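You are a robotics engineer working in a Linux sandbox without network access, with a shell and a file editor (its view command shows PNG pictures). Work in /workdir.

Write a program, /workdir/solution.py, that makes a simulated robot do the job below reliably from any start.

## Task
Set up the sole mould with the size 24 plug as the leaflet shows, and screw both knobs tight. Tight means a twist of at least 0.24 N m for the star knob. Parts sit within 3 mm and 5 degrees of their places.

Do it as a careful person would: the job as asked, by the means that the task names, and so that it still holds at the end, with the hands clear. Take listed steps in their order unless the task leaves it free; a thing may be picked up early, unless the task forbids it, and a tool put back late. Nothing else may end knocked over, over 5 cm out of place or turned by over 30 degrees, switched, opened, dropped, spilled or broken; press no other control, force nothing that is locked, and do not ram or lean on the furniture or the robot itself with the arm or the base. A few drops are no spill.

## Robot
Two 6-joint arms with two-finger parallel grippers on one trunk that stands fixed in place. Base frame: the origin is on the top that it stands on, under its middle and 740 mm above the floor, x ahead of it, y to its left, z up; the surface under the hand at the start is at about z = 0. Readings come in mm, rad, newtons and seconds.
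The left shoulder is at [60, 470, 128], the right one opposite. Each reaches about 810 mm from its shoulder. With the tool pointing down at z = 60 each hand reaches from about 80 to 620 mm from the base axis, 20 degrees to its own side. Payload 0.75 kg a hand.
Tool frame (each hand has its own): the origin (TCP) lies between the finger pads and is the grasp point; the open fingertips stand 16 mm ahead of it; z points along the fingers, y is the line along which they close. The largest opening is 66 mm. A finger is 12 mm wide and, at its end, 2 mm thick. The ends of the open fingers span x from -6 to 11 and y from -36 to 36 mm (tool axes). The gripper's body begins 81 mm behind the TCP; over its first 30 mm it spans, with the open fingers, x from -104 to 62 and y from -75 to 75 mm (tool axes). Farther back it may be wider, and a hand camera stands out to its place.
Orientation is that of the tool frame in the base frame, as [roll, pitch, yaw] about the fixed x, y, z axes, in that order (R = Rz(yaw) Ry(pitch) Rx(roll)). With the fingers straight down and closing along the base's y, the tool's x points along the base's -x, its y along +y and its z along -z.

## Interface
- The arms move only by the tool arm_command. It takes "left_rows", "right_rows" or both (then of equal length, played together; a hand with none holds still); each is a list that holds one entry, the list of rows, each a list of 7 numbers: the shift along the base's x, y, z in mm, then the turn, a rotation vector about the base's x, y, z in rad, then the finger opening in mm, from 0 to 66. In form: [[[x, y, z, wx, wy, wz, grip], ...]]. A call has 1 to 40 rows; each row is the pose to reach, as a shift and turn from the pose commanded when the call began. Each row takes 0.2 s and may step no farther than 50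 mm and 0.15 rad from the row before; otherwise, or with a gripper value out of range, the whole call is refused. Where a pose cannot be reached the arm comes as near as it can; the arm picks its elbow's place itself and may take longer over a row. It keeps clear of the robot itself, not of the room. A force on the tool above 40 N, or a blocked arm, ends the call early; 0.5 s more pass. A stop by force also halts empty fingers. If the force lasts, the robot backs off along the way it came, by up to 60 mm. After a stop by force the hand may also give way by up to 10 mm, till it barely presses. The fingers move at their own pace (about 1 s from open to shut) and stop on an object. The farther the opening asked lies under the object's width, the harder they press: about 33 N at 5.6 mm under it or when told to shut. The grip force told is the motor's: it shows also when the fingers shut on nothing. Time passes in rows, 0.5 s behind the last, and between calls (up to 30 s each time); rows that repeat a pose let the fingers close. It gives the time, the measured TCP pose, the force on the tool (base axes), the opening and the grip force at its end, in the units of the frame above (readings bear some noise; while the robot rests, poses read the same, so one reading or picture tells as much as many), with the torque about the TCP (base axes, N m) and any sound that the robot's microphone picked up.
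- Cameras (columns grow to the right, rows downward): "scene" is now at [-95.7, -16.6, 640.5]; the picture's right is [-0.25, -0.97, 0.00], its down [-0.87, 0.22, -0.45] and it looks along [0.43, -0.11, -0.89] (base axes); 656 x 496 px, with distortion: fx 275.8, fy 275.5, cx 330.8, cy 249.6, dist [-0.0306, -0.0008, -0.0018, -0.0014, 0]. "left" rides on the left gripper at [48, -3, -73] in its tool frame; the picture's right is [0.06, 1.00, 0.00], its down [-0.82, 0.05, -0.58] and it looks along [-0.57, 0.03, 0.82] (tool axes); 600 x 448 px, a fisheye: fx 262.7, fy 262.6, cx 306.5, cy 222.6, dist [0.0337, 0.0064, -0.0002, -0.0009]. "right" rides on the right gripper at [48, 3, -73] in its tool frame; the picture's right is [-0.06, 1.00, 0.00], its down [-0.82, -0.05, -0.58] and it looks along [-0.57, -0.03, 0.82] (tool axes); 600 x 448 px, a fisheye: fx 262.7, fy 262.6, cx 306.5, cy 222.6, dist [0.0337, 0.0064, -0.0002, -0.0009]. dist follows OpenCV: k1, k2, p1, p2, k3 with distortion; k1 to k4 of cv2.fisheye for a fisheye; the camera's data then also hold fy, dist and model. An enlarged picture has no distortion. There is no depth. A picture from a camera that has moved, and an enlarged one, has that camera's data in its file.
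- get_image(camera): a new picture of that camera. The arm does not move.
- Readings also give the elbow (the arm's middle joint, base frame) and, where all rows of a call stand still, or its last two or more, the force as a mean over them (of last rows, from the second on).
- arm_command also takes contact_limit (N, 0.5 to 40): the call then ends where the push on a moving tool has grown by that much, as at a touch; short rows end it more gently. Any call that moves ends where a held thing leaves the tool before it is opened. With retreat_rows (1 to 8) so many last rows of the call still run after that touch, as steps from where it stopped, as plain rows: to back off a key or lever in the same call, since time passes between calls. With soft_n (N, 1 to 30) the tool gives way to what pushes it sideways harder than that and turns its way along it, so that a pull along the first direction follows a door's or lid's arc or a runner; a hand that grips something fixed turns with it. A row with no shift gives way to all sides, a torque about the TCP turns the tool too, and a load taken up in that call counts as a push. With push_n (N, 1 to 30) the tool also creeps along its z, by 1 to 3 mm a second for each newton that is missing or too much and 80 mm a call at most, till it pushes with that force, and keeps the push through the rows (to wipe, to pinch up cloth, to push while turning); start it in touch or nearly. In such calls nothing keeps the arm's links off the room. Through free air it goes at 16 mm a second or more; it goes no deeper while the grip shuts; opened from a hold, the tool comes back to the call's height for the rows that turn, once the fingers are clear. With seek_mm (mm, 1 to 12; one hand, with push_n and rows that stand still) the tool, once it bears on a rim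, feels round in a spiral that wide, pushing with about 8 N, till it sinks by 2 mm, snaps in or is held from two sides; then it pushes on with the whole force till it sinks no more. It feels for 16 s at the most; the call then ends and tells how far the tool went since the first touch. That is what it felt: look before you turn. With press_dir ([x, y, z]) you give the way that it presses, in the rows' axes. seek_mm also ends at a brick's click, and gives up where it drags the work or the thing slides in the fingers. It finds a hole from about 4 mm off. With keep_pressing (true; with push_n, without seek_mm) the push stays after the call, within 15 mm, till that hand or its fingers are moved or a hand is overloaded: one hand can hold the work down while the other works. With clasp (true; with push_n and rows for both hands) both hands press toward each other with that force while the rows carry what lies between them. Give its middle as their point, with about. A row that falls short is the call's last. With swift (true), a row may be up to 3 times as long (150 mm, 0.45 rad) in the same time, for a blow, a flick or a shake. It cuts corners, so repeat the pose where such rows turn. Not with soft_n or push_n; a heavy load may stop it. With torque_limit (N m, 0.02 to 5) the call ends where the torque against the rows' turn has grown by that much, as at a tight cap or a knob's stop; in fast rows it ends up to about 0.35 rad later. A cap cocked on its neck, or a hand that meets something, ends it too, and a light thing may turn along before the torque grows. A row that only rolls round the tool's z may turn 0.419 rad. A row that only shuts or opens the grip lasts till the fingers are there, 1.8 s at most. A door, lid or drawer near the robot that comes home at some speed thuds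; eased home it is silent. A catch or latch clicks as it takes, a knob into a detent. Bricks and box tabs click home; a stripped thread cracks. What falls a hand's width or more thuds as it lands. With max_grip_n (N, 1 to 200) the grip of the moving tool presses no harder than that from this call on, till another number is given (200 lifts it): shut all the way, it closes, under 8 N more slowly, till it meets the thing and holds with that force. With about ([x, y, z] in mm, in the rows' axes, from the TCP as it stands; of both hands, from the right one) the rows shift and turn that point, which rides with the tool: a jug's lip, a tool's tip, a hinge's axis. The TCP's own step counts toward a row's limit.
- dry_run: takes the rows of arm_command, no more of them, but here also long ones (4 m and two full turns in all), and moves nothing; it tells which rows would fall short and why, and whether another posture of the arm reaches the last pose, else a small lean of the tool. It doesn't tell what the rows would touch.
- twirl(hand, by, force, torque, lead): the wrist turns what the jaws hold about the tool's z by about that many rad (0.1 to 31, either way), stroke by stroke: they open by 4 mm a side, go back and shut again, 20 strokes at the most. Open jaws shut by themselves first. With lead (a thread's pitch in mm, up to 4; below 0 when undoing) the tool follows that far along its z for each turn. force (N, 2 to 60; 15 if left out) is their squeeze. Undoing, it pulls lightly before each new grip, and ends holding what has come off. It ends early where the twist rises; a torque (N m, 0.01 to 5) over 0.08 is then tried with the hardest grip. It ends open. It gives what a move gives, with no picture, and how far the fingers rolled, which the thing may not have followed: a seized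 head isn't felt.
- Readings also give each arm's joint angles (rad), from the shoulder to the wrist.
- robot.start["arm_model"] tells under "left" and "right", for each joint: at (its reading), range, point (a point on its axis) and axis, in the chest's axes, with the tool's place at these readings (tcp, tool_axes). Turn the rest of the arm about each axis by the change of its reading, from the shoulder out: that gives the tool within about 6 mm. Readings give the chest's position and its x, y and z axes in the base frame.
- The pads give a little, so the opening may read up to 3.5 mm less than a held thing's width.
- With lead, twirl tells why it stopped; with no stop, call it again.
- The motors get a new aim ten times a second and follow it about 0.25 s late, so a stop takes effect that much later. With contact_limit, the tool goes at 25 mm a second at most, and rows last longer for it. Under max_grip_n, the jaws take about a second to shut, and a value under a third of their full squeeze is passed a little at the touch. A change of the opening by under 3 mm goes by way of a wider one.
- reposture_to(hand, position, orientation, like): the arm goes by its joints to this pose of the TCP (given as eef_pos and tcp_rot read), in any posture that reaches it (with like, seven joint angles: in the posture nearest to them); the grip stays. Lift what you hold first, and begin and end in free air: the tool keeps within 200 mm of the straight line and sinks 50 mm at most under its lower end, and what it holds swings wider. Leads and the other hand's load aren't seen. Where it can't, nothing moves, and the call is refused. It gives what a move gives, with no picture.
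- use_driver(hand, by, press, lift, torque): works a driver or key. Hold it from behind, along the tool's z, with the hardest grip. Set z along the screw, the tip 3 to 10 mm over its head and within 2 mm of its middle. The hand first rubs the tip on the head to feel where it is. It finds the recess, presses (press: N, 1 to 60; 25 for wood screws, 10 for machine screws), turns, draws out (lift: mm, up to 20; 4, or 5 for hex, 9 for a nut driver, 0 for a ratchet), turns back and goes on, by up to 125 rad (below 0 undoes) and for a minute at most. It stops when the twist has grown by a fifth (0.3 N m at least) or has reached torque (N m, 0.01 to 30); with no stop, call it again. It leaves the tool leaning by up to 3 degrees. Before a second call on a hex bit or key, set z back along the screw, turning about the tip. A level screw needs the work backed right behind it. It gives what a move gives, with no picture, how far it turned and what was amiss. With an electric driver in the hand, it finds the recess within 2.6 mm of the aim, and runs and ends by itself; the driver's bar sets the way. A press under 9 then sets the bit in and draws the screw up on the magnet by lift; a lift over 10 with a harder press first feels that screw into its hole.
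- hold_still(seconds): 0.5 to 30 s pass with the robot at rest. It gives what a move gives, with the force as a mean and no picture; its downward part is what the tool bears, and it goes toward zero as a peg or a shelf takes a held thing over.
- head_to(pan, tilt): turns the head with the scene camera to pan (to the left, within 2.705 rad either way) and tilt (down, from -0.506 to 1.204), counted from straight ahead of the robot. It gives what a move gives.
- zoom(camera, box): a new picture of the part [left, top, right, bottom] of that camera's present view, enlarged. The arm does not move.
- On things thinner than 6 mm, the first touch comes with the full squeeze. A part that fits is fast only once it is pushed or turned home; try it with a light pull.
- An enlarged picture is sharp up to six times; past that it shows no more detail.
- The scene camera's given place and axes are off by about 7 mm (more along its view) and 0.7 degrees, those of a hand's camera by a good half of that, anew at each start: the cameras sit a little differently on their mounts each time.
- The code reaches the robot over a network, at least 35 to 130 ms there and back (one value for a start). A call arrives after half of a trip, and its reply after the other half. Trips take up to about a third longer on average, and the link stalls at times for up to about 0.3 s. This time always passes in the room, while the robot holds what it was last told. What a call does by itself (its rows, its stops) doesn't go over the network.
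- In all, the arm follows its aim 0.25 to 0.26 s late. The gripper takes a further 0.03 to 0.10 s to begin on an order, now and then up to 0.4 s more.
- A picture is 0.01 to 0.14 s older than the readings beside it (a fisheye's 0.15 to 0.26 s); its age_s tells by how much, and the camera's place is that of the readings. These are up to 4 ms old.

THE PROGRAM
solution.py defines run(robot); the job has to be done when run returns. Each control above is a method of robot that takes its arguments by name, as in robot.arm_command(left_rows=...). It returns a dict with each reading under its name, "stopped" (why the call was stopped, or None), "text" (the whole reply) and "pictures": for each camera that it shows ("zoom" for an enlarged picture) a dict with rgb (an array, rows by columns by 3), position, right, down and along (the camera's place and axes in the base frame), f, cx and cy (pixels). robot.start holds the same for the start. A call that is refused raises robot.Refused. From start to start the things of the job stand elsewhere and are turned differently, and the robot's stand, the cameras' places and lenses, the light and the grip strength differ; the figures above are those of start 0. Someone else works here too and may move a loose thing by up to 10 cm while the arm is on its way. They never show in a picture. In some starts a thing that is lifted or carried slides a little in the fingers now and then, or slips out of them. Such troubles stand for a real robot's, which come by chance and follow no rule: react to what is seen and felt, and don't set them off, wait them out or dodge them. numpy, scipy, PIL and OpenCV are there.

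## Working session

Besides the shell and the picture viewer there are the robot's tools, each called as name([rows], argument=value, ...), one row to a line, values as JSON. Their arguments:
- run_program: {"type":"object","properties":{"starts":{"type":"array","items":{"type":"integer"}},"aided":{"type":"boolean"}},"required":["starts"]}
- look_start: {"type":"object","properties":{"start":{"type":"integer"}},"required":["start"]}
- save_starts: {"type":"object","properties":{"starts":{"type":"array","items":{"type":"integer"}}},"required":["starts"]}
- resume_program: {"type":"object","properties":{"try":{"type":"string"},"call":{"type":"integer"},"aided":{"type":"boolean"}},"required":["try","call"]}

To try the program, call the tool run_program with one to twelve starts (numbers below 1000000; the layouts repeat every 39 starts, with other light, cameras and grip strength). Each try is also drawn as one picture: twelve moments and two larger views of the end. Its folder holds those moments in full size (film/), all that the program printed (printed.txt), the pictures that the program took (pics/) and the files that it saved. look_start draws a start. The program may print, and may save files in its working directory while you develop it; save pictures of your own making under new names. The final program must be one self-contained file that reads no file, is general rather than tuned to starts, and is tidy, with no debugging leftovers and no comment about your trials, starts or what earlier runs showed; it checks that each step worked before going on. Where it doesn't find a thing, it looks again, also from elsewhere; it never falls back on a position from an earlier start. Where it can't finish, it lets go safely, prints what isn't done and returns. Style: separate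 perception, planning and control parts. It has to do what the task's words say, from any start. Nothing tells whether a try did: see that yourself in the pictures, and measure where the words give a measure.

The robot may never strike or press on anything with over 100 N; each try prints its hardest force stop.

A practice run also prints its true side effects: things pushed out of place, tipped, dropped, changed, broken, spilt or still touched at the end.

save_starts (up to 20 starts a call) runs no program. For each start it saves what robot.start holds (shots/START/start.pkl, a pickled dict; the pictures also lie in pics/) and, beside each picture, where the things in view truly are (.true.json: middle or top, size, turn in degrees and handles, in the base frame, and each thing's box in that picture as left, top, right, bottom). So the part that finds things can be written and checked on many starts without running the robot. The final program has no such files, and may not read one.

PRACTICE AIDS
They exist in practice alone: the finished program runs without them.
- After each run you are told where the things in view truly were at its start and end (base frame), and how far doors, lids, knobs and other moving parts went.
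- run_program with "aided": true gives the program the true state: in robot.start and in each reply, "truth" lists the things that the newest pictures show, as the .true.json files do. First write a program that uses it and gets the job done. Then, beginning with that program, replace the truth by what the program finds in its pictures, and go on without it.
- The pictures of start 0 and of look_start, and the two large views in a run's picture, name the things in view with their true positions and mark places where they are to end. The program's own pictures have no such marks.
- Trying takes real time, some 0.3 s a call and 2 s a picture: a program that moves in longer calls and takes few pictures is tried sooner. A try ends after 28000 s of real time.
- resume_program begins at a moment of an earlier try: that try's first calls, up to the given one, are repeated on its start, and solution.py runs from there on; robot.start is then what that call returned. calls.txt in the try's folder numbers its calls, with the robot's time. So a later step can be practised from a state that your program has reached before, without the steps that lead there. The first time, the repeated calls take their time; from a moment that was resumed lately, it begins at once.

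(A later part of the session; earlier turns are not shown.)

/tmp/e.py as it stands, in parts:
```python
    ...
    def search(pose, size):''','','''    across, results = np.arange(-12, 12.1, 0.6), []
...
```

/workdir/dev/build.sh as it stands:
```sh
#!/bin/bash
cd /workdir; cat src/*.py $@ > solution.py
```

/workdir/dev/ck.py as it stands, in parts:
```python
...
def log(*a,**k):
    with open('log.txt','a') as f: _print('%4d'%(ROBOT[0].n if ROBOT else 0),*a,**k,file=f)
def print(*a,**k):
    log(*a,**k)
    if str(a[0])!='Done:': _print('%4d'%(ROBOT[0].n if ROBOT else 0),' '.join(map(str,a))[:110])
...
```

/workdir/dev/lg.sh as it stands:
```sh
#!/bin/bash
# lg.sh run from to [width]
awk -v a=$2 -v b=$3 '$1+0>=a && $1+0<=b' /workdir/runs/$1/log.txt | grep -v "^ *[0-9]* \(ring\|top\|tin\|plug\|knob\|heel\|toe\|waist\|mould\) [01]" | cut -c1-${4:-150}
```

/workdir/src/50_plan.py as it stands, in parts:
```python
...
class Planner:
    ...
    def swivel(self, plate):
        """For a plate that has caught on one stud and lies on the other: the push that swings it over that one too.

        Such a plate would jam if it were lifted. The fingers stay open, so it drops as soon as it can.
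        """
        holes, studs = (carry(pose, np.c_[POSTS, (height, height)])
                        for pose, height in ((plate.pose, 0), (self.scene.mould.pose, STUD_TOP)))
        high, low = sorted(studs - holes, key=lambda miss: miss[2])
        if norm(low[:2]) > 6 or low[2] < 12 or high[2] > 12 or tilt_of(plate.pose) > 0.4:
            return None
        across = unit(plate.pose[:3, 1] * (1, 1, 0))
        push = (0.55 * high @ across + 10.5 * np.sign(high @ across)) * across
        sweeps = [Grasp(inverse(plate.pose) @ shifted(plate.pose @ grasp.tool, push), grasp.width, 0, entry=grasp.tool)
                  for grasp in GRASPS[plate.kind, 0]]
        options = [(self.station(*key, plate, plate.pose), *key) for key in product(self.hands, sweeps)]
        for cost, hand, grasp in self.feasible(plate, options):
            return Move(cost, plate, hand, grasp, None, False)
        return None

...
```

```bash
cd /workdir && for r in 056_start47 057_start51 058_start53; do echo == $r; dev/lg.sh $r 0 999 150 | grep -v "settle\|{23\|planes\|descend"; done
```

```text
== 056_start47
 365 aloft ring [(0.97, [372.0, -63.0, 46.0], -1.4), (0.97, [372.0, -63.0, 46.0], -1.4), (0.97, [372.0, -63.0, 46.0], -1.4), (0.97, [372.0, -63.0, 46.
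 371   inspect ring 0.97
 371   sits ring 0.2 39.9 [10.   5.  20.  -9.5  2.7  6.7]
 374 MOVE ring right 0.04 w 24.5 slant 0.06 rest 0.0 False [372. -63.  46.] False
 378   inspect ring 0.93
 402 aloft ring [(0.85, [362.0, -68.0, 26.0], -1.6), (0.85, [362.0, -68.0, 26.0], -1.6), (0.85, [362.0, -68.0, 26.0], -1.6), (0.85, [362.0, -68.0, 26.
 408   inspect ring 0.96
 408   sits ring 0.1 0.4 [ 0.5 -0.4  0.3  0.1  0.   0.2]
 408 Done: ring plate
 408 CHECKPOINT ck5 408 482.9 real 258
== 057_start51
 352 aloft ring [(0.96, [366.0, 34.0, 46.0], -1.7), (0.96, [366.0, 34.0, 46.0], -1.7), (0.96, [366.0, 34.0, 46.0], -1.7), (0.96, [366.0, 34.0, 46.0], 
 357   inspect ring 0.88
 357   sits ring 4.0 37.5 [ 7.   2.5 20.8  6.2  6.4 -4.4]
 359 MOVE ring left 0.1 w 24.5 slant 0.13 rest 0.0 False [366.  34.  46.] False
 363   inspect ring 0.96
 387 aloft ring [(0.97, [362.0, 32.0, 46.0], -1.6), (0.97, [362.0, 32.0, 46.0], -1.6), (0.97, [362.0, 32.0, 46.0], -1.6), (0.97, [362.0, 32.0, 46.0], 
 392   inspect ring 0.89
 392   sits ring 3.7 38.3 [ 3.2  1.1 21.   6.7  5.6 -2. ]
 394 MOVE ring left 0.08 w 24.5 slant 0.11 rest 0.0 False [362.  32.  47.] False
 398   inspect ring 0.95
 422 aloft ring [(0.86, [358.0, 32.0, 26.0], -1.6), (0.86, [358.0, 32.0, 26.0], -1.6), (0.86, [358.0, 32.0, 26.0], -1.6), (0.86, [358.0, 32.0, 26.0], 
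 428   inspect ring 0.94
 428   sits ring -0.1 0.2 [-0.2  0.3  0.1 -0.1  0.1  0.1]
 428 Done: ring plate
 428 CHECKPOINT ck5 428 515.9 real 382
== 058_start53
 331 aloft ring [(0.95, [378.0, -30.0, 43.0], -1.6), (0.95, [378.0, -30.0, 43.0], -1.6), (0.95, [378.0, -30.0, 43.0], -1.6), (0.94, [379.0, -30.0, 42.
 336   inspect ring 0.93
 336   sits ring 0.2 34.9 [15.1 41.9 17.6  0.3 18.2 -0.9]
 338 MOVE ring right 0.55 w 24.5 slant 0.44 rest 0.0 True [378. -31.  43.] (np.float64(0.0), array([363., -72.]))
 342   inspect ring 0.97
 345   inspect ring 0.94
 351   at [-0.6  0.3 -0.6 -0.1 -0.  -0.1]
 352   gripped 24.8 24.5 20.5
 355   held 0.93 [ 0.1 -0.9  2.4  2.7  0.1 -0.7]
 355     TRUE ring  [406. -38. 127.] mine-true [-1.4 -2.9 -0.7] yaw -90.0 -90.0
 359   held 0.9 [ 0.2 -0.2  1.2  1.2 -0.  -0.1]
 359     TRUE ring  [361. -81. 119.] mine-true [-1.5 -2.6  0.2] yaw -90.0 -90.3
 362   held 0.87 [-0.2 -0.1  0.5  0.4  0.  -0. ]
 362     TRUE ring  [364. -71.  88.] mine-true [-1.4 -2.9 -0.3] yaw -90.0 -90.7
 368   held 0.86 [ 0.1 -0.1  0.5  0.5 -0.1  0. ]
 368     TRUE ring  [363. -70.  81.] mine-true [-1.5 -2.1 -0.4] yaw -90.0 -90.5
 368   hover [-2.   0.4 -2.2  0.1  0.9 -0.2] [ 0.  0. -2. -3.  2. -2.]
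 371 Setback: the right arm was stopped: stopped in row 1 (right hand): the held thing left the tool; the commanded pose is now the measured one
 387 aloft ring [(0.96, [320.0, -106.0, 32.0], -1.0), (0.96, [320.0, -106.0, 32.0], -1.0), (0.96, [320.0, -106.0, 32.0], -1.0), (0.96, [320.0, -106.0,
 393   inspect ring 0.95
 393   sits ring -11.3 22.8 [-42.4 -34.3   5.7  -2.4  -9.8  32.9]
 396 MOVE ring right 0.56 w 24.5 slant 0.17 rest 0.0 True [ 321. -107.   31.] (np.float64(0.0), array([363., -72.]))
 400   inspect ring 0.96
 403   inspect ring 0.97
 409   at [-0.8  0.   0.3  0.1  0.1  0.2]
 410   gripped 24.8 24.5 21.6
 413   held 0.98 [-0.9  0.3  1.2 -1.1 -0.1 -1.4]
 413     TRUE ring  [ 307. -108.  121.] mine-true [-2.2 -1.8 -0.5] yaw -55.0 -55.4
 417   held 0.95 [-0.1  0.   0.2 -0.2 -0.  -0.1]
 417     TRUE ring  [363. -70. 118.] mine-true [-2.1 -2.5 -0.6] yaw -90.0 -90.4
 420   held 0.96 [-0. -0.  0.  0. -0.  0.]
 420     TRUE ring  [364. -70.  89.] mine-true [-1.6 -2.6 -0.1] yaw -90.0 -89.9
 426   held 0.94 [-0.   0.   0.  -0.1  0.   0. ]
 426     TRUE ring  [363. -70.  79.] mine-true [-1.7 -2.1 -0.2] yaw -90.0 -90.3
 426   hover [-2.1  0.2 -3.9 -0.3  0.3 -0. ] [-2. -6.  1. -3.  0. -6.]
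 431   hover [-0.2  0.5 -0.5  0.3  0.1 -0. ] [-1. -5. -2. -5.  4. -5.]
 437   held 0.95 [-0.   0.   0.1 -0.   0.  -0. ]
 437     TRUE ring  [365. -72.  82.] mine-true [-1.4 -1.8 -0.1] yaw -90.0 -90.3
 437   hover [ 0.2 -1.4 -0.9 -0.1  0.  -0. ] [-1. -5. -3. -5.  5. -5.]
 443   held 0.95 [-0.  0.  0. -0.  0. -0.]
 443     TRUE ring  [365. -70.  84.] mine-true [-1.8 -2.  -0.5] yaw -90.0 -90.3
 443   hover [-0.2  0.4  0.8 -0.  -0.1 -0. ] [-1. -4. -3. -4.  4. -6.]
 454   held 0.98 [ 0.  -0.   0.1 -0.  -0.  -0. ]
 454     TRUE ring  [364. -70.  61.] mine-true [-1.3 -1.9 -0.6] yaw -90.0 -90.4
 454   rim 34.2 low 27.5 high 28.2 [-0.7  0.5 27.8 -0.1  0.2 -0.1] -3.0
 463   held 0.89 [ 0.1  0.   0.  -0.1  0.5  0.1]
 463     TRUE ring  [365. -70.  38.] mine-true [-1.9 -1.9 -0.2] yaw -90.0 -90.3
 463   rim 8.4 low 4.9 high 5.5 [-0.2  0.5  5.2 -0.1  0.1  0.1] -3.4
 463   down [-0.2  0.5  5.2 -0.1  0.1  0.1] -3.4
 467   inspect ring 0.98
 467   sits ring -0.1 0.4 [-0.3  0.5  0.2  0.  -0.2  0. ]
 467 Done: ring plate
 467 CHECKPOINT ck5 467 546.2 real 383
```

```bash
cd /workdir && sed -i 's/0.55 \* high @ across + 10.5 \*/0.55 * high @ across + 13 */' src/50_plan.py; python3 - <<'E'
import glob,re
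import numpy as np
for f in sorted(glob.glob('runs/04[89]*/log.txt')+glob.glob('runs/05[0-8]*/log.txt')):
    L=open(f).read().split('\n');cur=None
    for l in L:
        m=re.search(r'MOVE (\w+) (\w+) \S+ w (\S+) slant (\S+)',l)
        if m or 'Setback' in l or 'Done' in l:
            if cur and cur['h']:
                h=np.array(cur['h']);print(f[5:16],cur['m'],'F',cur.get('F'),'n',len(h),'roll %.1f pitch %.1f yaw %.1f'%tuple(h[:,3:].sum(0)),'late roll %.1f pitch %.1f'%tuple(h[1:,3:5].sum(0)),'SLIP' if 'Setback' in l else '')
            cur={'m':m.group(2,3,4),'h':[]} if m and m.group(1)=='ring' else None
        if cur:
            m=re.search(r'gripped \S+ \S+ (\S+)',l)
            if m: cur['F']=m.group(1)
            m=re.search(r'held \S+ \[(.*)\]',l)
            if m: cur['h'].append([float(x) for x in m.group(1).split()])
E
```

```text
053_start22 ('left', '29.0', '0.00') F 32.8 n 3 roll -0.2 pitch -0.4 yaw 0.1 late roll 0.1 pitch 0.0 
053_start22 ('right', '25.5', '0.00') F 33.0 n 7 roll -0.7 pitch -0.3 yaw -0.8 late roll -0.2 pitch -0.4 
053_start23 ('left', '25.5', '0.30') F 33.2 n 8 roll -0.2 pitch -4.4 yaw -1.6 late roll -0.2 pitch -4.1 
053_start28 ('left', '25.5', '0.30') F 33.6 n 7 roll 0.0 pitch 2.6 yaw -1.5 late roll 0.1 pitch 2.4 
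053_start32 ('left', '29.0', '0.15') F 20.0 n 7 roll -0.3 pitch 0.6 yaw 0.3 late roll -0.1 pitch 0.4 
053_start34 ('left', '25.5', '0.45') F 24.9 n 1 roll 0.4 pitch 6.6 yaw -3.1 late roll 0.0 pitch 0.0 SLIP
053_start34 ('left', '25.5', '0.45') F 24.3 n 9 roll -0.1 pitch 18.9 yaw -8.2 late roll -0.2 pitch 11.9 
053_start35 ('left', '25.5', '0.15') F 23.9 n 7 roll 0.2 pitch 0.5 yaw -0.9 late roll 0.1 pitch 0.9 
053_start36 ('left', '25.5', '0.00') F 26.4 n 8 roll 0.7 pitch 1.6 yaw -1.2 late roll 0.4 pitch 1.5 
053_start37 ('left', '25.5', '0.30') F 26.0 n 8 roll -0.8 pitch 6.5 yaw -2.6 late roll -0.5 pitch 6.4 
053_start38 ('left', '29.0', '0.45') F 27.3 n 9 roll 0.1 pitch -5.8 yaw 2.1 late roll 0.2 pitch -4.5 
053_start40 ('left', '25.5', '0.30') F 33.6 n 10 roll -1.2 pitch 2.9 yaw -2.1 late roll -1.2 pitch 3.2 
053_start43 ('left', '25.5', '0.00') F 27.4 n 8 roll 3.8 pitch 9.7 yaw -4.9 late roll 3.6 pitch 9.4 
053_start50 ('left', '25.5', '0.00') F 33.0 n 1 roll 0.5 pitch -0.6 yaw -0.8 late roll 0.0 pitch 0.0 SLIP
053_start50 ('left', '25.5', '0.00') F 33.5 n 7 roll 1.0 pitch -0.1 yaw -1.3 late roll 0.3 pitch 0.4 
054_start41 ('left', '25.5', '0.30') F 26.9 n 9 roll 0.1 pitch 4.0 yaw -2.3 late roll 0.1 pitch 3.5 
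054_start42 ('left', '25.5', '0.00') F 33.0 n 7 roll 1.2 pitch 2.5 yaw -1.4 late roll 0.5 pitch 2.5 
054_start44 ('left', '29.0', '0.15') F 33.0 n 7 roll -3.2 pitch 12.7 yaw 2.1 late roll -3.4 pitch 13.1 
054_start45 ('left', '25.5', '0.00') F 32.9 n 7 roll 1.0 pitch 1.2 yaw -1.3 late roll 0.3 pitch 1.4 
054_start46 ('left', '25.5', '0.00') F 32.8 n 7 roll 0.5 pitch -0.4 yaw -0.7 late roll 0.3 pitch 0.1 
054_start47 ('left', '25.5', '0.30') F 22.9 n 3 roll 3.1 pitch 20.7 yaw -9.0 late roll 2.1 pitch 12.1 SLIP
054_start48 ('left', '25.5', '0.30') F 33.6 n 1 roll 0.0 pitch 0.0 yaw 0.0 late roll 0.0 pitch 0.0 SLIP
054_start48 ('left', '25.5', '0.45') F 32.3 n 9 roll 0.2 pitch -1.8 yaw -1.2 late roll 0.2 pitch -1.2 
054_start49 ('left', '25.5', '0.30') F 33.5 n 7 roll -0.1 pitch 0.9 yaw -0.9 late roll 0.2 pitch 0.9 
054_start51 ('left', '25.5', '0.00') F 20.3 n 5 roll 3.4 pitch 23.5 yaw -8.0 late roll 2.0 pitch 14.8 SLIP
054_start52 ('left', '29.0', '0.45') F 20.8 n 7 roll -0.5 pitch 8.9 yaw 2.4 late roll 0.0 pitch 0.5 
054_start53 ('left', '25.5', '0.30') F 21.8 n 1 roll -1.7 pitch -13.1 yaw -4.8 late roll 0.0 pitch 0.0 SLIP
058_start53 ('right', '24.5', '0.44') F 20.5 n 4 roll 4.8 pitch 0.0 yaw -0.8 late roll 2.1 pitch -0.1 SLIP
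058_start53 ('right', '24.5', '0.17') F 21.6 n 8 roll -1.5 pitch 0.4 yaw -1.4 late roll -0.4 pitch 0.5 
```

```bash
cd /workdir && dev/build.sh dev/ck.py; grep -c MULTI solution.py
```

```text
0
```

run_program(starts=[54,55,56,57,58,59,60,61,62,63,64,65], aided=true)

```text
start 54: the program ran to its end; ended at 1023 s after 841 calls; force stops 0; side effects: none; picture: runs/059_start54/film.png
truly, at the start (base frame, mm): heel insert middle [316.0, 233.0, 8.0], turned -15.0 degrees; waist insert middle [156.0, 202.0, 8.0], turned -22.0 degrees; toe insert middle [274.0, 466.0, 8.0], turned 4.0 degrees; size plug middle [155.0, -379.0, 8.0], turned -71.0 degrees; ring plate middle [508.0, 302.0, 7.0], turned 7.0 degrees; top plate middle [414.0, -410.0, 22.0], turned -95.0 degrees; star knob middle [315.0, -203.0, 14.0], turned 169.0 degrees; star knob middle [98.0, -316.0, 14.0], turned -106.0 degrees; size plug middle [310.0, -360.0, 8.0], turned -90.0 degrees; size plug middle [255.0, -330.0, 8.0], turned -90.0 degrees; sealed wax tin middle [645.0, -420.0, 30.0], turned -78.0 degrees
truly, at the end (base frame, mm): ring plate middle [365.0, -19.0, 33.0], turned -90.0 degrees; top plate middle [365.0, -19.0, 59.0], turned -90.0 degrees; star knob middle [402.0, -106.0, 62.0], turned 134.0 degrees; star knob middle [328.0, 66.0, 62.0], turned 131.0 degrees; size plug middle [310.0, -360.0, 8.0], turned -90.0 degrees; size plug middle [255.0, -330.0, 8.0], turned -90.0 degrees; sealed wax tin middle [645.0, -420.0, 30.0], turned -78.0 degrees
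 339 Setback: the left arm was stopped: stopped in row 13 (left hand): the held thing left the tool; the commanded

start 55: the program ran to its end; ended at 934 s after 759 calls; force stops 0; side effects: none; picture: runs/059_start55/film.png
truly, at the start (base frame, mm): heel insert middle [441.0, 110.0, 8.0], turned -90.0 degrees; waist insert middle [176.0, -87.0, 8.0], turned 112.0 degrees; toe insert middle [219.0, 408.0, 8.0], turned 113.0 degrees; size plug middle [248.0, -61.0, 8.0], turned -157.0 degrees; ring plate middle [459.0, 284.0, 7.0], turned -110.0 degrees; top plate middle [396.0, -382.0, 22.0], turned 92.0 degrees; star knob middle [466.0, -19.0, 14.0], turned 102.0 degrees; star knob middle [297.0, -258.0, 14.0], turned -176.0 degrees; mould leaflet middle [604.0, -124.0, 133.0], turned -90.0 degrees; size plug middle [255.0, -380.0, 8.0], turned -90.0 degrees
truly, at the end (base frame, mm): heel insert middle [365.0, -16.0, 26.0], turned -90.0 degrees; waist insert middle [363.0, -59.0, 26.0], turned -90.0 degrees; toe insert middle [365.0, -114.0, 26.0], turned -90.0 degrees; size plug middle [364.0, -58.0, 26.0], turned -89.0 degrees; ring plate middle [365.0, -70.0, 33.0], turned -90.0 degrees; top plate middle [365.0, -69.0, 59.0], turned -90.0 degrees; star knob middle [328.0, 16.0, 62.0], turned 133.0 degrees; star knob middle [402.0, -156.0, 62.0], turned 72.0 degrees; size plug middle [310.0, -410.0, 8.0], turned -90.0 degrees; size plug middle [255.0, -380.0, 8.0], turned -90.0 degrees; sealed wax tin middle [645.0, -470.0, 30.0], turned -78.0 degrees

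start 56: the program ran to its end; ended at 1136 s after 897 calls; force stops 0; side effects: none; picture: runs/059_start56/film.png
truly, at the start (base frame, mm): heel insert middle [223.0, 134.0, 8.0], turned 51.0 degrees; waist insert middle [102.0, 264.0, 8.0], turned 36.0 degrees; toe insert middle [310.0, 384.0, 8.0], turned -104.0 degrees; size plug middle [298.0, -244.0, 8.0], turned 105.0 degrees; ring plate middle [452.0, 305.0, 7.0], turned 84.0 degrees; top plate middle [436.0, -290.0, 22.0], turned -94.0 degrees; star knob middle [279.0, -423.0, 14.0], turned 128.0 degrees; star knob middle [95.0, -241.0, 14.0], turned 121.0 degrees; size plug middle [255.0, -280.0, 8.0], turned -90.0 degrees; mould leaflet middle [632.0, 30.0, 133.0], turned -90.0 degrees; size plug middle [310.0, -310.0, 8.0], turned -90.0 degrees
truly, at the end (base frame, mm): ring plate middle [365.0, 30.0, 33.0], turned -90.0 degrees; top plate middle [365.0, 31.0, 59.0], turned -90.0 degrees; star knob middle [402.0, -56.0, 62.0], turned 102.0 degrees; star knob middle [328.0, 116.0, 62.0], turned 13.0 degrees; size plug middle [310.0, -310.0, 8.0], turned -90.0 degrees; size plug middle [255.0, -280.0, 8.0], turned -90.0 degrees
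 458 Setback: the star knob has slipped

start 57: the program ran to its end; ended at 1127 s after 907 calls; force stops 0; side effects: none; picture: runs/059_start57/film.png
truly, at the start (base frame, mm): heel insert middle [237.0, 58.0, 8.0], turned -81.0 degrees; waist insert middle [416.0, 298.0, 8.0], turned -39.0 degrees; toe insert middle [235.0, 178.0, 8.0], turned -76.0 degrees; size plug middle [145.0, 107.0, 8.0], turned 64.0 degrees; ring plate middle [533.0, 380.0, 7.0], turned -95.0 degrees; top plate middle [443.0, -412.0, 22.0], turned 101.0 degrees; star knob middle [468.0, -194.0, 14.0], turned -157.0 degrees; star knob middle [189.0, -380.0, 14.0], turned -37.0 degrees; mould leaflet middle [631.0, -33.0, 133.0], turned -90.0 degrees; size plug middle [255.0, -280.0, 8.0], turned -90.0 degrees; size plug middle [310.0, -310.0, 8.0], turned -90.0 degrees
truly, at the end (base frame, mm): ring plate middle [365.0, 30.0, 33.0], turned -90.0 degrees; top plate middle [365.0, 31.0, 59.0], turned -90.0 degrees; star knob middle [402.0, -56.0, 62.0], turned 160.0 degrees; star knob middle [328.0, 116.0, 62.0], turned -168.0 degrees; size plug middle [310.0, -310.0, 8.0], turned -90.0 degrees; size plug middle [255.0, -280.0, 8.0], turned -90.0 degrees
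 286 Setback: the ring plate is not where it was
 655 Setback: the left arm was stopped: stopped in row 7 (left hand): the held thing left the tool; the commanded p

start 58: the program ran to its end; ended at 1045 s after 801 calls; force stops 0; side effects: none; picture: runs/059_start58/film.png
truly, at the start (base frame, mm): heel insert middle [181.0, -41.0, 8.0], turned -39.0 degrees; waist insert middle [145.0, 350.0, 8.0], turned 155.0 degrees; toe insert middle [150.0, 224.0, 8.0], turned 18.0 degrees; size plug middle [221.0, -183.0, 8.0], turned 17.0 degrees; ring plate middle [424.0, 244.0, 7.0], turned 97.0 degrees; top plate middle [415.0, -331.0, 22.0], turned 78.0 degrees; star knob middle [487.0, -25.0, 14.0], turned -32.0 degrees; star knob middle [106.0, -10.0, 14.0], turned 30.0 degrees; mould leaflet middle [631.0, -107.0, 133.0], turned -90.0 degrees; size plug middle [255.0, -330.0, 8.0], turned -90.0 degrees; size plug middle [310.0, -360.0, 8.0], turned -90.0 degrees
truly, at the end (base frame, mm): heel insert middle [364.0, 34.0, 26.0], turned -90.0 degrees; waist insert middle [364.0, -10.0, 26.0], turned -90.0 degrees; toe insert middle [365.0, -64.0, 26.0], turned -90.0 degrees; size plug middle [364.0, -9.0, 26.0], turned -92.0 degrees; ring plate middle [364.0, -20.0, 33.0], turned -90.0 degrees; top plate middle [366.0, -20.0, 59.0], turned -90.0 degrees; star knob middle [402.0, -106.0, 62.0], turned -167.0 degrees; star knob middle [328.0, 66.0, 62.0], turned -47.0 degrees; size plug middle [310.0, -360.0, 8.0], turned -90.0 degrees; size plug middle [255.0, -330.0, 8.0], turned -90.0 degrees; sealed wax tin middle [645.0, -420.0, 30.0], turned -78.0 degrees

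start 59: the program ran to its end; ended at 925 s after 754 calls; force stops 0; side effects: none; picture: runs/059_start59/film.png
truly, at the start (base frame, mm): heel insert middle [322.0, 185.0, 8.0], turned -17.0 degrees; waist insert middle [204.0, 6.0, 8.0], turned 61.0 degrees; toe insert middle [212.0, 189.0, 8.0], turned -100.0 degrees; size plug middle [104.0, -168.0, 8.0], turned 114.0 degrees; ring plate middle [299.0, 372.0, 7.0], turned 74.0 degrees; top plate middle [463.0, -451.0, 22.0], turned -180.0 degrees; star knob middle [302.0, -233.0, 14.0], turned 19.0 degrees; star knob middle [177.0, -114.0, 14.0], turned 107.0 degrees; mould leaflet middle [581.0, -66.0, 133.0], turned -81.0 degrees; size plug middle [255.0, -380.0, 8.0], turned -90.0 degrees; size plug middle [310.0, -410.0, 8.0], turned -90.0 degrees
truly, at the end (base frame, mm): heel insert middle [364.0, -16.0, 26.0], turned -91.0 degrees; waist insert middle [364.0, -59.0, 26.0], turned -90.0 degrees; toe insert middle [365.0, -114.0, 26.0], turned -90.0 degrees; size plug middle [364.0, -58.0, 26.0], turned -91.0 degrees; ring plate middle [365.0, -70.0, 33.0], turned -90.0 degrees; top plate middle [365.0, -69.0, 59.0], turned -90.0 degrees; star knob middle [328.0, 16.0, 62.0], turned -106.0 degrees; star knob middle [402.0, -156.0, 62.0], turned 12.0 degrees; size plug middle [310.0, -410.0, 8.0], turned -90.0 degrees; size plug middle [255.0, -380.0, 8.0], turned -90.0 degrees

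start 60: the program ran to its end; ended at 915 s after 729 calls; force stops 0; side effects: none; picture: runs/059_start60/film.png
truly, at the start (base frame, mm): heel insert middle [225.0, 38.0, 8.0], turned -80.0 degrees; waist insert middle [260.0, 110.0, 8.0], turned 106.0 degrees; toe insert middle [193.0, 289.0, 8.0], turned 35.0 degrees; size plug middle [315.0, -286.0, 8.0], turned 2.0 degrees; ring plate middle [435.0, 198.0, 7.0], turned -103.0 degrees; top plate middle [405.0, -349.0, 22.0], turned 91.0 degrees; star knob middle [261.0, -236.0, 14.0], turned -149.0 degrees; star knob middle [243.0, -540.0, 14.0], turned -42.0 degrees; mould leaflet middle [626.0, -6.0, 133.0], turned -89.0 degrees; size plug middle [255.0, -380.0, 8.0], turned -90.0 degrees; size plug middle [310.0, -410.0, 8.0], turned -90.0 degrees
truly, at the end (base frame, mm): heel insert middle [364.0, -16.0, 26.0], turned -91.0 degrees; waist insert middle [364.0, -59.0, 26.0], turned -91.0 degrees; toe insert middle [365.0, -115.0, 26.0], turned -90.0 degrees; size plug middle [365.0, -58.0, 26.0], turned -88.0 degrees; ring plate middle [365.0, -70.0, 33.0], turned -90.0 degrees; top plate middle [365.0, -69.0, 59.0], turned -90.0 degrees; star knob middle [328.0, 16.0, 62.0], turned -107.0 degrees; star knob middle [402.0, -156.0, 62.0], turned -170.0 degrees; size plug middle [310.0, -410.0, 8.0], turned -90.0 degrees; size plug middle [255.0, -380.0, 8.0], turned -90.0 degrees

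start 61: the program ran to its end; ended at 981 s after 797 calls; force stops 0; side effects: none; picture: runs/059_start61/film.png
truly, at the start (base frame, mm): heel insert middle [179.0, 55.0, 8.0], turned 3.0 degrees; waist insert middle [301.0, 284.0, 8.0], turned -30.0 degrees; toe insert middle [178.0, 275.0, 8.0], turned -149.0 degrees; size plug middle [319.0, -238.0, 8.0], turned 124.0 degrees; ring plate middle [516.0, 275.0, 7.0], turned 151.0 degrees; top plate middle [456.0, -485.0, 22.0], turned -65.0 degrees; star knob middle [206.0, -24.0, 14.0], turned -93.0 degrees; star knob middle [194.0, -364.0, 14.0], turned -51.0 degrees; mould leaflet middle [596.0, -117.0, 133.0], turned -95.0 degrees; size plug middle [255.0, -380.0, 8.0], turned -90.0 degrees
truly, at the end (base frame, mm): heel insert middle [364.0, -16.0, 26.0], turned -90.0 degrees; waist insert middle [363.0, -60.0, 26.0], turned -90.0 degrees; toe insert middle [365.0, -114.0, 26.0], turned -90.0 degrees; size plug middle [363.0, -59.0, 26.0], turned -88.0 degrees; ring plate middle [364.0, -70.0, 33.0], turned -90.0 degrees; top plate middle [365.0, -70.0, 59.0], turned -90.0 degrees; star knob middle [328.0, 16.0, 62.0], turned 161.0 degrees; star knob middle [402.0, -156.0, 62.0], turned -168.0 degrees; size plug middle [310.0, -410.0, 8.0], turned -90.0 degrees; size plug middle [255.0, -380.0, 8.0], turned -90.0 degrees; sealed wax tin middle [645.0, -470.0, 30.0], turned -78.0 degrees

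start 62: the program ran to its end; ended at 927 s after 728 calls; force stops 0; side effects: none; picture: runs/059_start62/film.png
truly, at the start (base frame, mm): heel insert middle [50.0, 268.0, 8.0], turned -42.0 degrees; waist insert middle [147.0, -78.0, 8.0], turned 66.0 degrees; toe insert middle [107.0, 104.0, 8.0], turned 171.0 degrees; size plug middle [114.0, -155.0, 8.0], turned 46.0 degrees; ring plate middle [403.0, 276.0, 7.0], turned -168.0 degrees; top plate middle [405.0, -364.0, 22.0], turned 172.0 degrees; star knob middle [302.0, -471.0, 14.0], turned 71.0 degrees; star knob middle [191.0, -323.0, 14.0], turned -139.0 degrees; mould leaflet middle [544.0, -58.0, 133.0], turned -82.0 degrees; size plug middle [205.0, -380.0, 8.0], turned -90.0 degrees; size plug middle [260.0, -410.0, 8.0], turned -90.0 degrees
truly, at the end (base frame, mm): heel insert middle [314.0, -16.0, 26.0], turned -90.0 degrees; waist insert middle [314.0, -59.0, 26.0], turned -90.0 degrees; toe insert middle [315.0, -114.0, 26.0], turned -90.0 degrees; size plug middle [314.0, -58.0, 26.0], turned -91.0 degrees; ring plate middle [315.0, -70.0, 33.0], turned -90.0 degrees; top plate middle [315.0, -70.0, 59.0], turned -90.0 degrees; star knob middle [278.0, 16.0, 62.0], turned 43.0 degrees; star knob middle [352.0, -156.0, 62.0], turned -168.0 degrees; size plug middle [260.0, -410.0, 8.0], turned -90.0 degrees; size plug middle [205.0, -380.0, 8.0], turned -90.0 degrees; sealed wax tin middle [595.0, -470.0, 30.0], turned -78.0 degrees

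start 63: the program ran to its end; ended at 1042 s after 823 calls; force stops 0; side effects: none; picture: runs/059_start63/film.png
truly, at the start (base frame, mm): heel insert middle [388.0, 153.0, 8.0], turned -4.0 degrees; waist insert middle [154.0, 204.0, 8.0], turned -86.0 degrees; toe insert middle [63.0, 137.0, 8.0], turned 81.0 degrees; size plug middle [159.0, -90.0, 8.0], turned 55.0 degrees; ring plate middle [544.0, 350.0, 7.0], turned 132.0 degrees; top plate middle [351.0, -341.0, 22.0], turned 96.0 degrees; star knob middle [191.0, -14.0, 14.0], turned 140.0 degrees; star knob middle [383.0, -175.0, 14.0], turned 120.0 degrees; mould leaflet middle [569.0, -14.0, 133.0], turned -88.0 degrees; size plug middle [205.0, -330.0, 8.0], turned -90.0 degrees; size plug middle [260.0, -360.0, 8.0], turned -90.0 degrees
truly, at the end (base frame, mm): ring plate middle [315.0, -20.0, 33.0], turned -90.0 degrees; top plate middle [315.0, -19.0, 59.0], turned -90.0 degrees; star knob middle [278.0, 66.0, 62.0], turned 13.0 degrees; star knob middle [352.0, -106.0, 62.0], turned 73.0 degrees; size plug middle [260.0, -360.0, 8.0], turned -90.0 degrees; size plug middle [205.0, -330.0, 8.0], turned -90.0 degrees; sealed wax tin middle [595.0, -420.0, 30.0], turned -78.0 degrees
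  37 Setback: the heel insert is not where it was
 464 Setback: the right arm was stopped: stopped in row 7 (right hand): the held thing left the tool; the commanded

start 64: the program ran to its end; ended at 1034 s after 800 calls; force stops 0; side effects: none; picture: runs/059_start64/film.png
truly, at the start (base frame, mm): heel insert middle [471.0, -80.0, 8.0], turned 71.0 degrees; waist insert middle [112.0, 255.0, 8.0], turned -27.0 degrees; toe insert middle [352.0, 324.0, 8.0], turned -141.0 degrees; size plug middle [176.0, -141.0, 8.0], turned 134.0 degrees; ring plate middle [532.0, 271.0, 7.0], turned 145.0 degrees; top plate middle [452.0, -412.0, 22.0], turned -163.0 degrees; star knob middle [132.0, -71.0, 14.0], turned -169.0 degrees; star knob middle [219.0, -65.0, 14.0], turned 10.0 degrees; mould leaflet middle [634.0, -70.0, 133.0], turned -90.0 degrees; size plug middle [255.0, -380.0, 8.0], turned -90.0 degrees; size plug middle [310.0, -410.0, 8.0], turned -90.0 degrees
truly, at the end (base frame, mm): heel insert middle [365.0, -15.0, 26.0], turned -91.0 degrees; waist insert middle [364.0, -58.0, 26.0], turned -90.0 degrees; toe insert middle [364.0, -114.0, 26.0], turned -90.0 degrees; size plug middle [364.0, -58.0, 26.0], turned -91.0 degrees; ring plate middle [365.0, -69.0, 33.0], turned -90.0 degrees; top plate middle [365.0, -69.0, 59.0], turned -90.0 degrees; star knob middle [328.0, 16.0, 62.0], turned 133.0 degrees; star knob middle [402.0, -156.0, 62.0], turned -107.0 degrees; size plug middle [310.0, -410.0, 8.0], turned -90.0 degrees; size plug middle [255.0, -380.0, 8.0], turned -90.0 degrees
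  37 Setback: the heel insert is not where it was

start 65: the program ran to its end; ended at 1436 s after 1122 calls; force stops 0; side effects: none; picture: runs/059_start65/film.png
truly, at the start (base frame, mm): heel insert middle [139.0, -190.0, 8.0], turned -116.0 degrees; waist insert middle [212.0, 336.0, 8.0], turned -14.0 degrees; toe insert middle [94.0, 275.0, 8.0], turned -139.0 degrees; size plug middle [90.0, -350.0, 8.0], turned 147.0 degrees; ring plate middle [399.0, 345.0, 7.0], turned 88.0 degrees; top plate middle [404.0, -385.0, 22.0], turned -76.0 degrees; star knob middle [386.0, -204.0, 14.0], turned -4.0 degrees; star knob middle [257.0, -438.0, 14.0], turned 53.0 degrees; mould leaflet middle [578.0, -14.0, 133.0], turned -91.0 degrees; size plug middle [205.0, -330.0, 8.0], turned -90.0 degrees; size plug middle [260.0, -360.0, 8.0], turned -90.0 degrees; sealed wax tin middle [595.0, -420.0, 30.0], turned -78.0 degrees
truly, at the end (base frame, mm): heel insert middle [315.0, 35.0, 26.0], turned -90.0 degrees; waist insert middle [314.0, -11.0, 26.0], turned -89.0 degrees; toe insert middle [314.0, -65.0, 26.0], turned -90.0 degrees; size plug middle [315.0, -10.0, 26.0], turned -90.0 degrees; ring plate middle [315.0, -20.0, 33.0], turned -90.0 degrees; top plate middle [315.0, -19.0, 59.0], turned -90.0 degrees; star knob middle [352.0, -106.0, 62.0], turned -108.0 degrees; star knob middle [278.0, 66.0, 62.0], turned -47.0 degrees; size plug middle [260.0, -360.0, 8.0], turned -90.0 degrees; size plug middle [205.0, -330.0, 8.0], turned -90.0 degrees; sealed wax tin middle [595.0, -420.0, 30.0], turned -78.0 degrees
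  40 Setback: the heel insert is not where it was
 171 Setback: the left arm was stopped: stopped in row 10 (left hand): the held thing left the tool; the commanded 
 455 Setback: the size 24 plug does not sit in its place
```

```bash
cd /workdir; cp -r src bak/src059; for s in 54 55 56 57 58 59 60 61 62 63 64 65; do f=runs/059_start$s/log.txt; echo "$s done=$(grep -c 'Done:' $f) exc=$(grep -c EXC $f) tight=$(grep 'tight at' $f | awk '{printf "%.1f ",$4}') plug=$(grep 'plug turned' $f | tail -1 | awk '{print $5}') $(grep -h 'stroke False' $f | sed 's/.*\[\(.*\)\].*/\1/' | awk '{printf "%s,%s ",$(NF-1),$NF}')"; done; dev/lg.sh 059_start65 380 620 140 | grep -v "settle\|{23\|descend"
```

```text
54 done=8 exc=0 tight=-0.2 0.9  plug=0.6 0.43,0.46 0.59,0.58 
55 done=8 exc=0 tight=0.2 0.7  plug=0.0 0.54,0.53 0.5,0.46 
56 done=8 exc=0 tight=0.4 0.8  plug=-0.7 0.5,0.43 0.47,0.45 
57 done=8 exc=0 tight=0.6 0.6  plug=-1.4 0.58,0.53 0.51,0.48 
58 done=8 exc=0 tight=0.1 0.9  plug=-1.9 0.44,0.44 0.47,0.46 
59 done=8 exc=0 tight=0.6 0.5  plug=-0.8 0.43,0.42 0.47,0.45 
60 done=8 exc=0 tight=-0.0 0.0  plug=2.1 0.54,0.58 0.46,0.47 
61 done=8 exc=0 tight=-0.2 1.1  plug=1.5 0.45,0.5 0.51,0.48 
62 done=8 exc=0 tight=0.3 0.8  plug=-0.9 0.51,0.48 0.48,0.51 
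63 done=8 exc=0 tight=0.9 0.1  plug=0.5 0.42,0.45 0.49,0.5 
64 done=8 exc=0 tight=-0.0 0.6  plug=-1.5 0.44,0.44 0.51,0.49 
65 done=8 exc=0 tight=0.1 0.9  plug=-0.1 0.48,0.46 0.49,0.44 
 382   held 0.97 [-0.2 -0.1  0.6 -0.2 -0.1 -0.1]
 382     TRUE size  [313. -11.  40.] mine-true [-3.6  0.5  5. ] yaw -92.0 -89.5
 382   hover [ 0.5 -0.7 -0.7 -0.3  0.1  0.1] [ 2. -1. -1. -1.  2.  0.]
 386   hover [ 0.2  0.8  1.2  0.3  0.  -0.1] [ 2.  0. -0. -2.  3.  0.]
 391   held 0.93 [ 0.2  0.1 -0.8  0.3 -0.8  0.1]
 391     TRUE size  [313. -10.  41.] mine-true [-4.  -0.2  5.9] yaw -92.0 -89.5
 391   hover [-0.1 -0.4  1.2 -0.1  0.9  0.1] [ 2.  0.  0. -3.  2.  1.]
 396   held 0.9 [ 0.1 -0.  -0.4  0.1 -0.6  0.1]
 396     TRUE size  [312. -10.  38.] mine-true [-3.2  0.4  6.2] yaw -93.0 -89.8
 396   rim 15.7 low 18.5 high 18.8 [-0.2  0.2 18.7  0.1  0.7 -0.2] 0.8
 399   held 0.92 [-0.1 -0.2  0.  -0.2 -0.4 -0.1]
 399     TRUE size  [313. -11.  36.] mine-true [-4.2  0.8  6.7] yaw -92.0 -89.6
 399   rim 15.7 low 17.0 high 17.4 [-0.2 -0.5 17.2 -0.8  0.8 -0. ] 1.3
 403   held 0.78 [ 0.2  0.1 -0.5 -0.2 -0.2 -0.1]
 403     TRUE size  [312. -11.  45.] mine-true [-3.5  0.1  6.3] yaw -93.0 -90.7
 408   held 0.9 [-1.5 -0.1  3.3 -0.   1.8 -0. ]
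 408     TRUE size  [313. -10.  41.] mine-true [-4.   0.1  3.3] yaw -92.0 -89.9
 408   hover [ 0.3 -0.1 -2.4  0.6 -1.9 -0.3] [ 1.  0.  3.  3. -2. -7.]
 412   hover [-0.2 -0.2 -1.   0.   0.3  0.1] [ 1. -0.  3. -0. -1. -4.]
 417   held 0.91 [ 0.2  0.1 -0.6  0.5 -0.7  0.2]
 417     TRUE size  [313. -10.  44.] mine-true [-4.   0.3  3.6] yaw -92.0 -89.6
 417   hover [ 0.   0.   0.9  0.3  1.  -0. ] [ 2. -0.  3. -2. -1. -3.]
 422   held 0.95 [ 1.  -0.1 -2.1 -0.  -1.2 -0. ]
 422     TRUE size  [313. -10.  36.] mine-true [-4.2  0.6  7.1] yaw -91.0 -89.2
 422   rim 15.7 low 17.5 high 17.8 [-0.3  0.3 17.6 -0.2  1.   0.4] 0.3
 425   held 0.95 [-0.  -0.1 -0.2 -0.1 -0.4 -0. ]
 425     TRUE size  [313. -11.  36.] mine-true [-4.3  0.8  6.8] yaw -91.0 -89.4
 425   rim 15.7 low 17.1 high 17.6 [-0.4 -0.6 17.3 -0.8  1.4  0.2] 2.2
 429   held 0.91 [-6.1 -0.6  5.8  0.5 -8.1  1.9]
 429     TRUE size  [312. -12.  44.] mine-true [-6.4 -0.5 -1.2] yaw -91.0 -90.5
 434   held 0.94 [-0.3 -0.5  0.7  0.  -1.2 -0.1]
 434     TRUE size  [315. -10.  50.] mine-true [-6.4  0.9 -2.8] yaw -90.0 -89.4
 434   hover [-0.6  0.5 -0.5 -0.5  1.   0.2] [ 0. -0.  3. -0. -2. -2.]
 438   hover [ 0.4 -0.5  0.1  0.3 -0.  -0.2] [ 1.  1.  1.  1.  1. -5.]
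 443   held 0.89 [-0.1  0.2  0.9  0.3  1.4  0.3]
 443     TRUE size  [315. -10.  50.] mine-true [-5.5  0.  -3.1] yaw -90.0 -89.4
 443   hover [ 0.6 -0.1 -0.8  1.1 -1.2  0.2] [ 1.  2. -1.  2.  4. -6.]
 448   held 0.96 [ 0.4  0.2 -1.5 -0.2 -0.2  0. ]
 448     TRUE size  [315.  -9.  40.] mine-true [-6.4 -0.4 -1.5] yaw -90.0 -89.5
 448   rim 15.7 low 13.0 high 13.0 [-0.4  0.3 13.  -0.1 -0.   0.1] 5.1
 450   down [-0.9 -0.5 12.9 -0.  -0.1  0.2] 6.7
 455   refind toe 0.74 [ 0.1  1.1  0.  -0.  -0.  -0.4]
 455   refind waist 0.72 [0.1 0.6 0.  0.  0.  0.5]
 455 Setback: the size 24 plug does not sit in its place
 482   refind toe 0.91 [-0.7 -1.  -0.   0.   0.  -2.4]
 482   rests plug [(1.43, 3.1, 28), (1.41, 1.6, 107), (1.32, 0.0, 44), (1.25, 1.6, 90), (1.17, 1.6, 81)]
 482   face 0.51484436
 485 MOVE plug left 1.61 w 17.8 slant 0.43 rest 3.1 False [307. -10.  48.] (np.float64(1.9), array([248., 151.]))
 489   inspect plug 0.78
 492   inspect plug 0.77
 498   at [-0.5 -0.2 -0.1  0.1 -0.  -0.2]
 499   gripped 16.6 17.8 25.1
 502   held 0.8 [ 2.2 -0.7 -3.2  0.1  1.1  0. ]
 502     TRUE size  [313.   4.  90.] mine-true [-5.6  0.2 10.5] yaw -85.0 148.9
 507   held 0.87 [ 0.7 -0.2 -1.3 -0.5  0.8 -0.4]
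 507     TRUE size  [248. 150.  56.] mine-true [-16.5   0.7   5.9] yaw -97.0 93.2
 512   held 0.93 [ 0.4  0.1 -1.1 -0.1  0.8 -0.1]
 512     TRUE size  [272. 147.  13.] mine-true [-17.9   1.6   6.1] yaw -97.0 92.4
 541   rests plug [(1.79, 1.6, -5), (1.76, 1.6, 175), (1.34, 1.6, 9), (1.3, 0.0, -89), (1.29, 3.1, 159)]
 541   face 0.7943414
 548   rests plug [(1.61, 1.6, 174), (1.56, 1.6, -5), (1.38, 0.0, 103), (1.37, 3.1, -78), (1.15, 1.6, 85)]
 548   face 0.31536263
 551 MOVE plug left 0.64 w 17.8 slant 0.65 rest 1.6 False [276. 146.   9.] (np.float64(0.3), array([307., 175.]))
 564   at [-1.2 -0.4  0.5  0.2  0.1 -0.6]
 565   gripped 16.6 17.8 24.7
 568   held 0.95 [-0.  -0.1 -0.   0.2 -1.2  0.3]
 568     TRUE size  [253. 150.  59.] mine-true [-5.7  0.3 -0.6] yaw -97.0 -94.7
 573   held 0.99 [-0.3  0.1  0.6  0.   0.6  0. ]
 573     TRUE size  [332. 173.  60.] mine-true [-5.8  1.1 -1.2] yaw -143.0 -155.4
 578   held 0.99 [ 0.   0.  -0.2 -0.  -0.2 -0. ]
 578     TRUE size  [312. 176.  18.] mine-true [-6.1  0.9 -0.6] yaw -143.0 -155.6
 597 MOVE plug left 0.05 w 17.8 slant 0.00 rest 0.0 True [306. 174.   0.] (np.float64(0.0), array([309.,  -9.]))
 611   at [-1.  -0.9  0.6 -0.3 -0.1  0.4]
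 612   gripped 16.6 17.8 24.7
 615   held 0.99 [ 0.5 -0.1  0.2  0.3 -0.8  0. ]
 615     TRUE size  [310. 176.  63.] mine-true [-5.9  0.5 -0.3] yaw -144.0 -143.1
 619   held 0.96 [-0.   0.  -0.5  0.4  0.2  0. ]
 619   refind toe 0.93 [ 0.1 -2.5  0.  -0.   0.  -0.4]
 619     TRUE size  [311.  -7.  90.] mine-true [-4.   0.2  0.9] yaw -90.0 -89.6
```

```bash
cd /workdir && dev/lg.sh 059_start65 335 382 140 | grep -v "settle\|descend"; cat src/45_eye.py; sed -n '/^37[0-9] /p;/^39[0-9] /p' runs/059_start65/calls.txt | grep -n "image\|zoom"
```

```text
 337   held 0.94 [-1.4 -0.2  2.2 -0.9  0.8 -0.3]
 337     TRUE size  [302. -15.  83.] mine-true [-4.3  0.3 -0.6] yaw -91.0 -90.0
 341   held 0.76 [ 0.2 -0.   0.  -0.3  0.6 -0.1]
 341 {23: (0.67, 4.3), 24: (0.81, 0.3), 25: (0.66, -2.4)}
 341     TRUE size  [313. -11.  46.] mine-true [-5.   0.6 -1.2] yaw -90.0 -89.2
 346   held 0.96 [ 0.2  0.2 -0.3 -0.3  0.4 -0.1]
 346     TRUE size  [315. -12.  42.] mine-true [-4.8  0.7 -0.4] yaw -91.0 -89.7
 346   hover [ 0.7 -2.6 -3.1 -0.7 -0.2 -0.1] [ 0.  1.  1.  3.  1. -0.]
 350   hover [-0.2  0.4 -0.1  0.2  0.3 -0.2] [ 1.  1.  1. -1.  2. -0.]
 355   held 0.95 [ 1.3 -0.  -0.5  0.3  4.2 -0. ]
 355     TRUE size  [314.  -9.  44.] mine-true [-4.1  0.3  0.7] yaw -91.0 -89.5
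 355   hover [ 0.9  0.3  0.1  1.8 -3.8  0. ] [ 1.  1. -0. -1.  3. -1.]
 360   held 0.97 [ 0.   0.3 -2.2  0.3 -4.8  0.1]
 360     TRUE size  [313.  -9.  45.] mine-true [-3.7  0.1  2.3] yaw -91.0 -89.5
 360   hover [-0.9 -0.3  2.6 -1.3  4.7  0. ] [ 1.  1.  0. -1.  2. -1.]
 365   held 0.96 [ 1.8 -0.2 -2.9  0.8 -0.4  0.4]
 365     TRUE size  [313. -10.  40.] mine-true [-3.   0.6  6. ] yaw -91.0 -89.9
 365   hover [ 1.  -0.1  1.3  0.4  0.7 -0.3] [ 1.  1. -1. -0.  2. -3.]
 370   held 0.97 [ 0.1  0.1 -0.6  0.1 -0.4  0. ]
 370     TRUE size  [313. -10.  38.] mine-true [-3.1  0.7  5.9] yaw -91.0 -89.7
 370   rim 15.7 low 18.4 high 18.5 [ 0.9 -0.  18.4  0.1  0.2 -0.1] 1.5
 373   held 0.96 [-0.7  0.3  1.1 -0.1  0.1 -0.4]
 373     TRUE size  [313.  -9.  36.] mine-true [-3.  -0.2  5.2] yaw -91.0 -89.2
 373   rim 15.7 low 15.7 high 15.7 [ 1.1 -0.  15.7 -0.3 -0.   0.4] 3.3
 377   held 0.79 [-0.3 -0.2 -0.7 -0.1 -2.2 -0. ]
 377 {23: (0.59, 6.3), 24: (0.77, 1.3), 25: (0.61, -9.9)}
 377     TRUE size  [313. -10.  46.] mine-true [-3.5  0.1  5.1] yaw -91.0 -88.0
 382   held 0.97 [-0.2 -0.1  0.6 -0.2 -0.1 -0.1]
 382     TRUE size  [313. -11.  40.] mine-true [-3.6  0.5  5. ] yaw -92.0 -89.5
 382   hover [ 0.5 -0.7 -0.7 -0.3  0.1  0.1] [ 2. -1. -1. -1.  2.  0.]
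# ---- The hands' cameras ----

def tool_reading(reply, side):
    return frame(Rotation.from_euler("xyz", reply[side + "_tcp_rot"]).as_matrix(), reply[side + "_eef_pos"])


def measure(view, thing, others=()):
    """Searches a thing's pose within its covariance, or wider; returns the share of its edges that were met."""
    before, cov, tries = thing.pose, thing.cov, []
    for widen in (1, 2.5, 5):
        thing.pose, thing.cov = before, cov * widen ** 2
        align(thing, view, [thing], others)
        fit([view], [thing], others, reaches=(3, 2, 2, 1.5, 1.5))
        tries.append((support([view], [thing], others)[0], thing.pose))
        if tries[-1][0] > 0.66:
            break
    share, pose = max(tries, key=lambda result: result[0] + 0.05 * (result is tries[0]))
    thing.pose = pose if share > 0.45 else before
    return share


def refind(view, thing, others):
    """Searches more widely for a part that may have been nudged; returns the share of its edges, if it is clear."""
    trial = Thing(thing.kind, thing.pose, lying(1.5, 0.03))
    trial.shape = thing.shape
    share = measure(view, trial, [other for other in others if other is not thing])
    DEBUG and log("  refind", thing.kind, round(share, 2), (difference(trial.pose, thing.pose) * [1, 1, 1, 57, 57, 57]).round(1))
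    if share < 0.8:
        return 0.0
    thing.pose = trial.pose
    return share


class Eye:
    """A hand's camera: tells where the hand, what it holds and the things around it truly are."""

    def __init__(self, robot, side, calibration):
        self.robot, self.side, self.calibration = robot, side, calibration
        self.nominal = inverse(tool_reading(robot.start, side)) @ Picture(robot.start["pictures"][side]).reported
        self.mount = None

    def find_mount(self, opening):
        """Measures the camera's place against the open fingers; tells whether their edges were clear."""
        sight = Sight(self.robot, self.side)
        sight.pose = self.nominal
        picture = sight.enlarge(np.array([2.5, 0, 8]), 50)
        mount, share = find_mount([picture], self.nominal, opening)
        DEBUG and log("mount", self.side, round(share, 2), difference(mount, self.nominal)[:3].round(1))
        if share > 0.78:
            self.mount = mount
        return self.mount is not None

    def take(self, joints, opening, focus=None):
        """Pictures from where the calibration puts the camera; focus is a ball to enlarge."""
        sight = Sight(self.robot, self.side)
        sight.joints = joints
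        sight.pose = self.calibration.pose(joints) @ self.mount
        sight.pictures += [picture for picture in [focus and sight.enlarge(*focus, 0.4)] if picture]
        for picture in sight.pictures:
            mask_fingers(picture, self.mount, opening)
        return sight

    def measure_held(self, sight, held):
        """Refines the pose of a held thing in the tool's frame, and hides it from further use of the pictures."""
        share = measure(View(sight.pictures, self.mount), held)
        for picture in sight.pictures:
            for prism in held.shape:
                picture.leave_out(silhouette(picture, self.mount, held.pose, prism))
        return share

    def settle(self, sight, things, others=()):
        """Finds the camera's true pose from the things in view, and moves those a little that may have shifted.

        Returns for each thing the share of its edges that were met; nothing if the view made no sense.
        """
        poses, covs, known = [thing.pose for thing in things], [thing.cov for thing in things], self.calibration.cov
        for widen in (1, 1, 3, 8):
            self.calibration.cov = known if widen == 1 else known + np.diag((0.03 * widen * Calibration.SPREAD) ** 2)
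            prior = moved_by(self.calibration.believe(sight.joints), self.mount)
            sight.pose, sight.cov = prior.pose, prior.cov
            align(sight, sight, things, others, widen=1.3)
            fit([sight], things, others, reaches=(4, 3, 2, 2, 1.5, 1.5))
            shares = {thing: support([sight], [thing], [*things, *others]) for thing in things}
            met = sum(count for share, count in shares.values() if share > 0.55)
            shown = sum(count for _, count in shares.values())
            DEBUG and log("  settle", widen, (difference(sight.pose, prior.pose) * [1, 1, 1, 57, 57, 57]).round(1),
                            " ".join("%s %.2f/%d" % (t.kind, s, c) for t, (s, c) in shares.items() if c > 15))
            sound = met >= max(30, 0.4 * shown)
            for thing, pose, cov in zip(things, poses, covs):
                if not sound or shares[thing][0] < 0.55:
                    thing.pose, thing.cov = pose, cov
            if sound:
                self.calibration.learn(sight.joints, moved_by(sight, inverse(self.mount)))
                for thing, (share, count) in shares.items():
                    if share < 0.7 and count > 40 and thing.kind in SMALL:
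                        found = refind(View(sight.pictures, sight.pose), thing, [*things, *others])
                        shares[thing] = max(share, found), count
                return {thing: share if count >= 12 else 0.0 for thing, (share, count) in shares.items()}
            if shown < 30:
                break
        self.calibration.cov = known
        sight.pose = self.calibration.pose(sight.joints) @ self.mount
        return {}


1:370 443.8 s get_image
4:373 451.3 s get_image
7:376 454.3 s get_image
8:377 454.4 s zoom
12:391 468.4 s get_image
17:396 473.2 s get_image
20:399 480.6 s get_image
```

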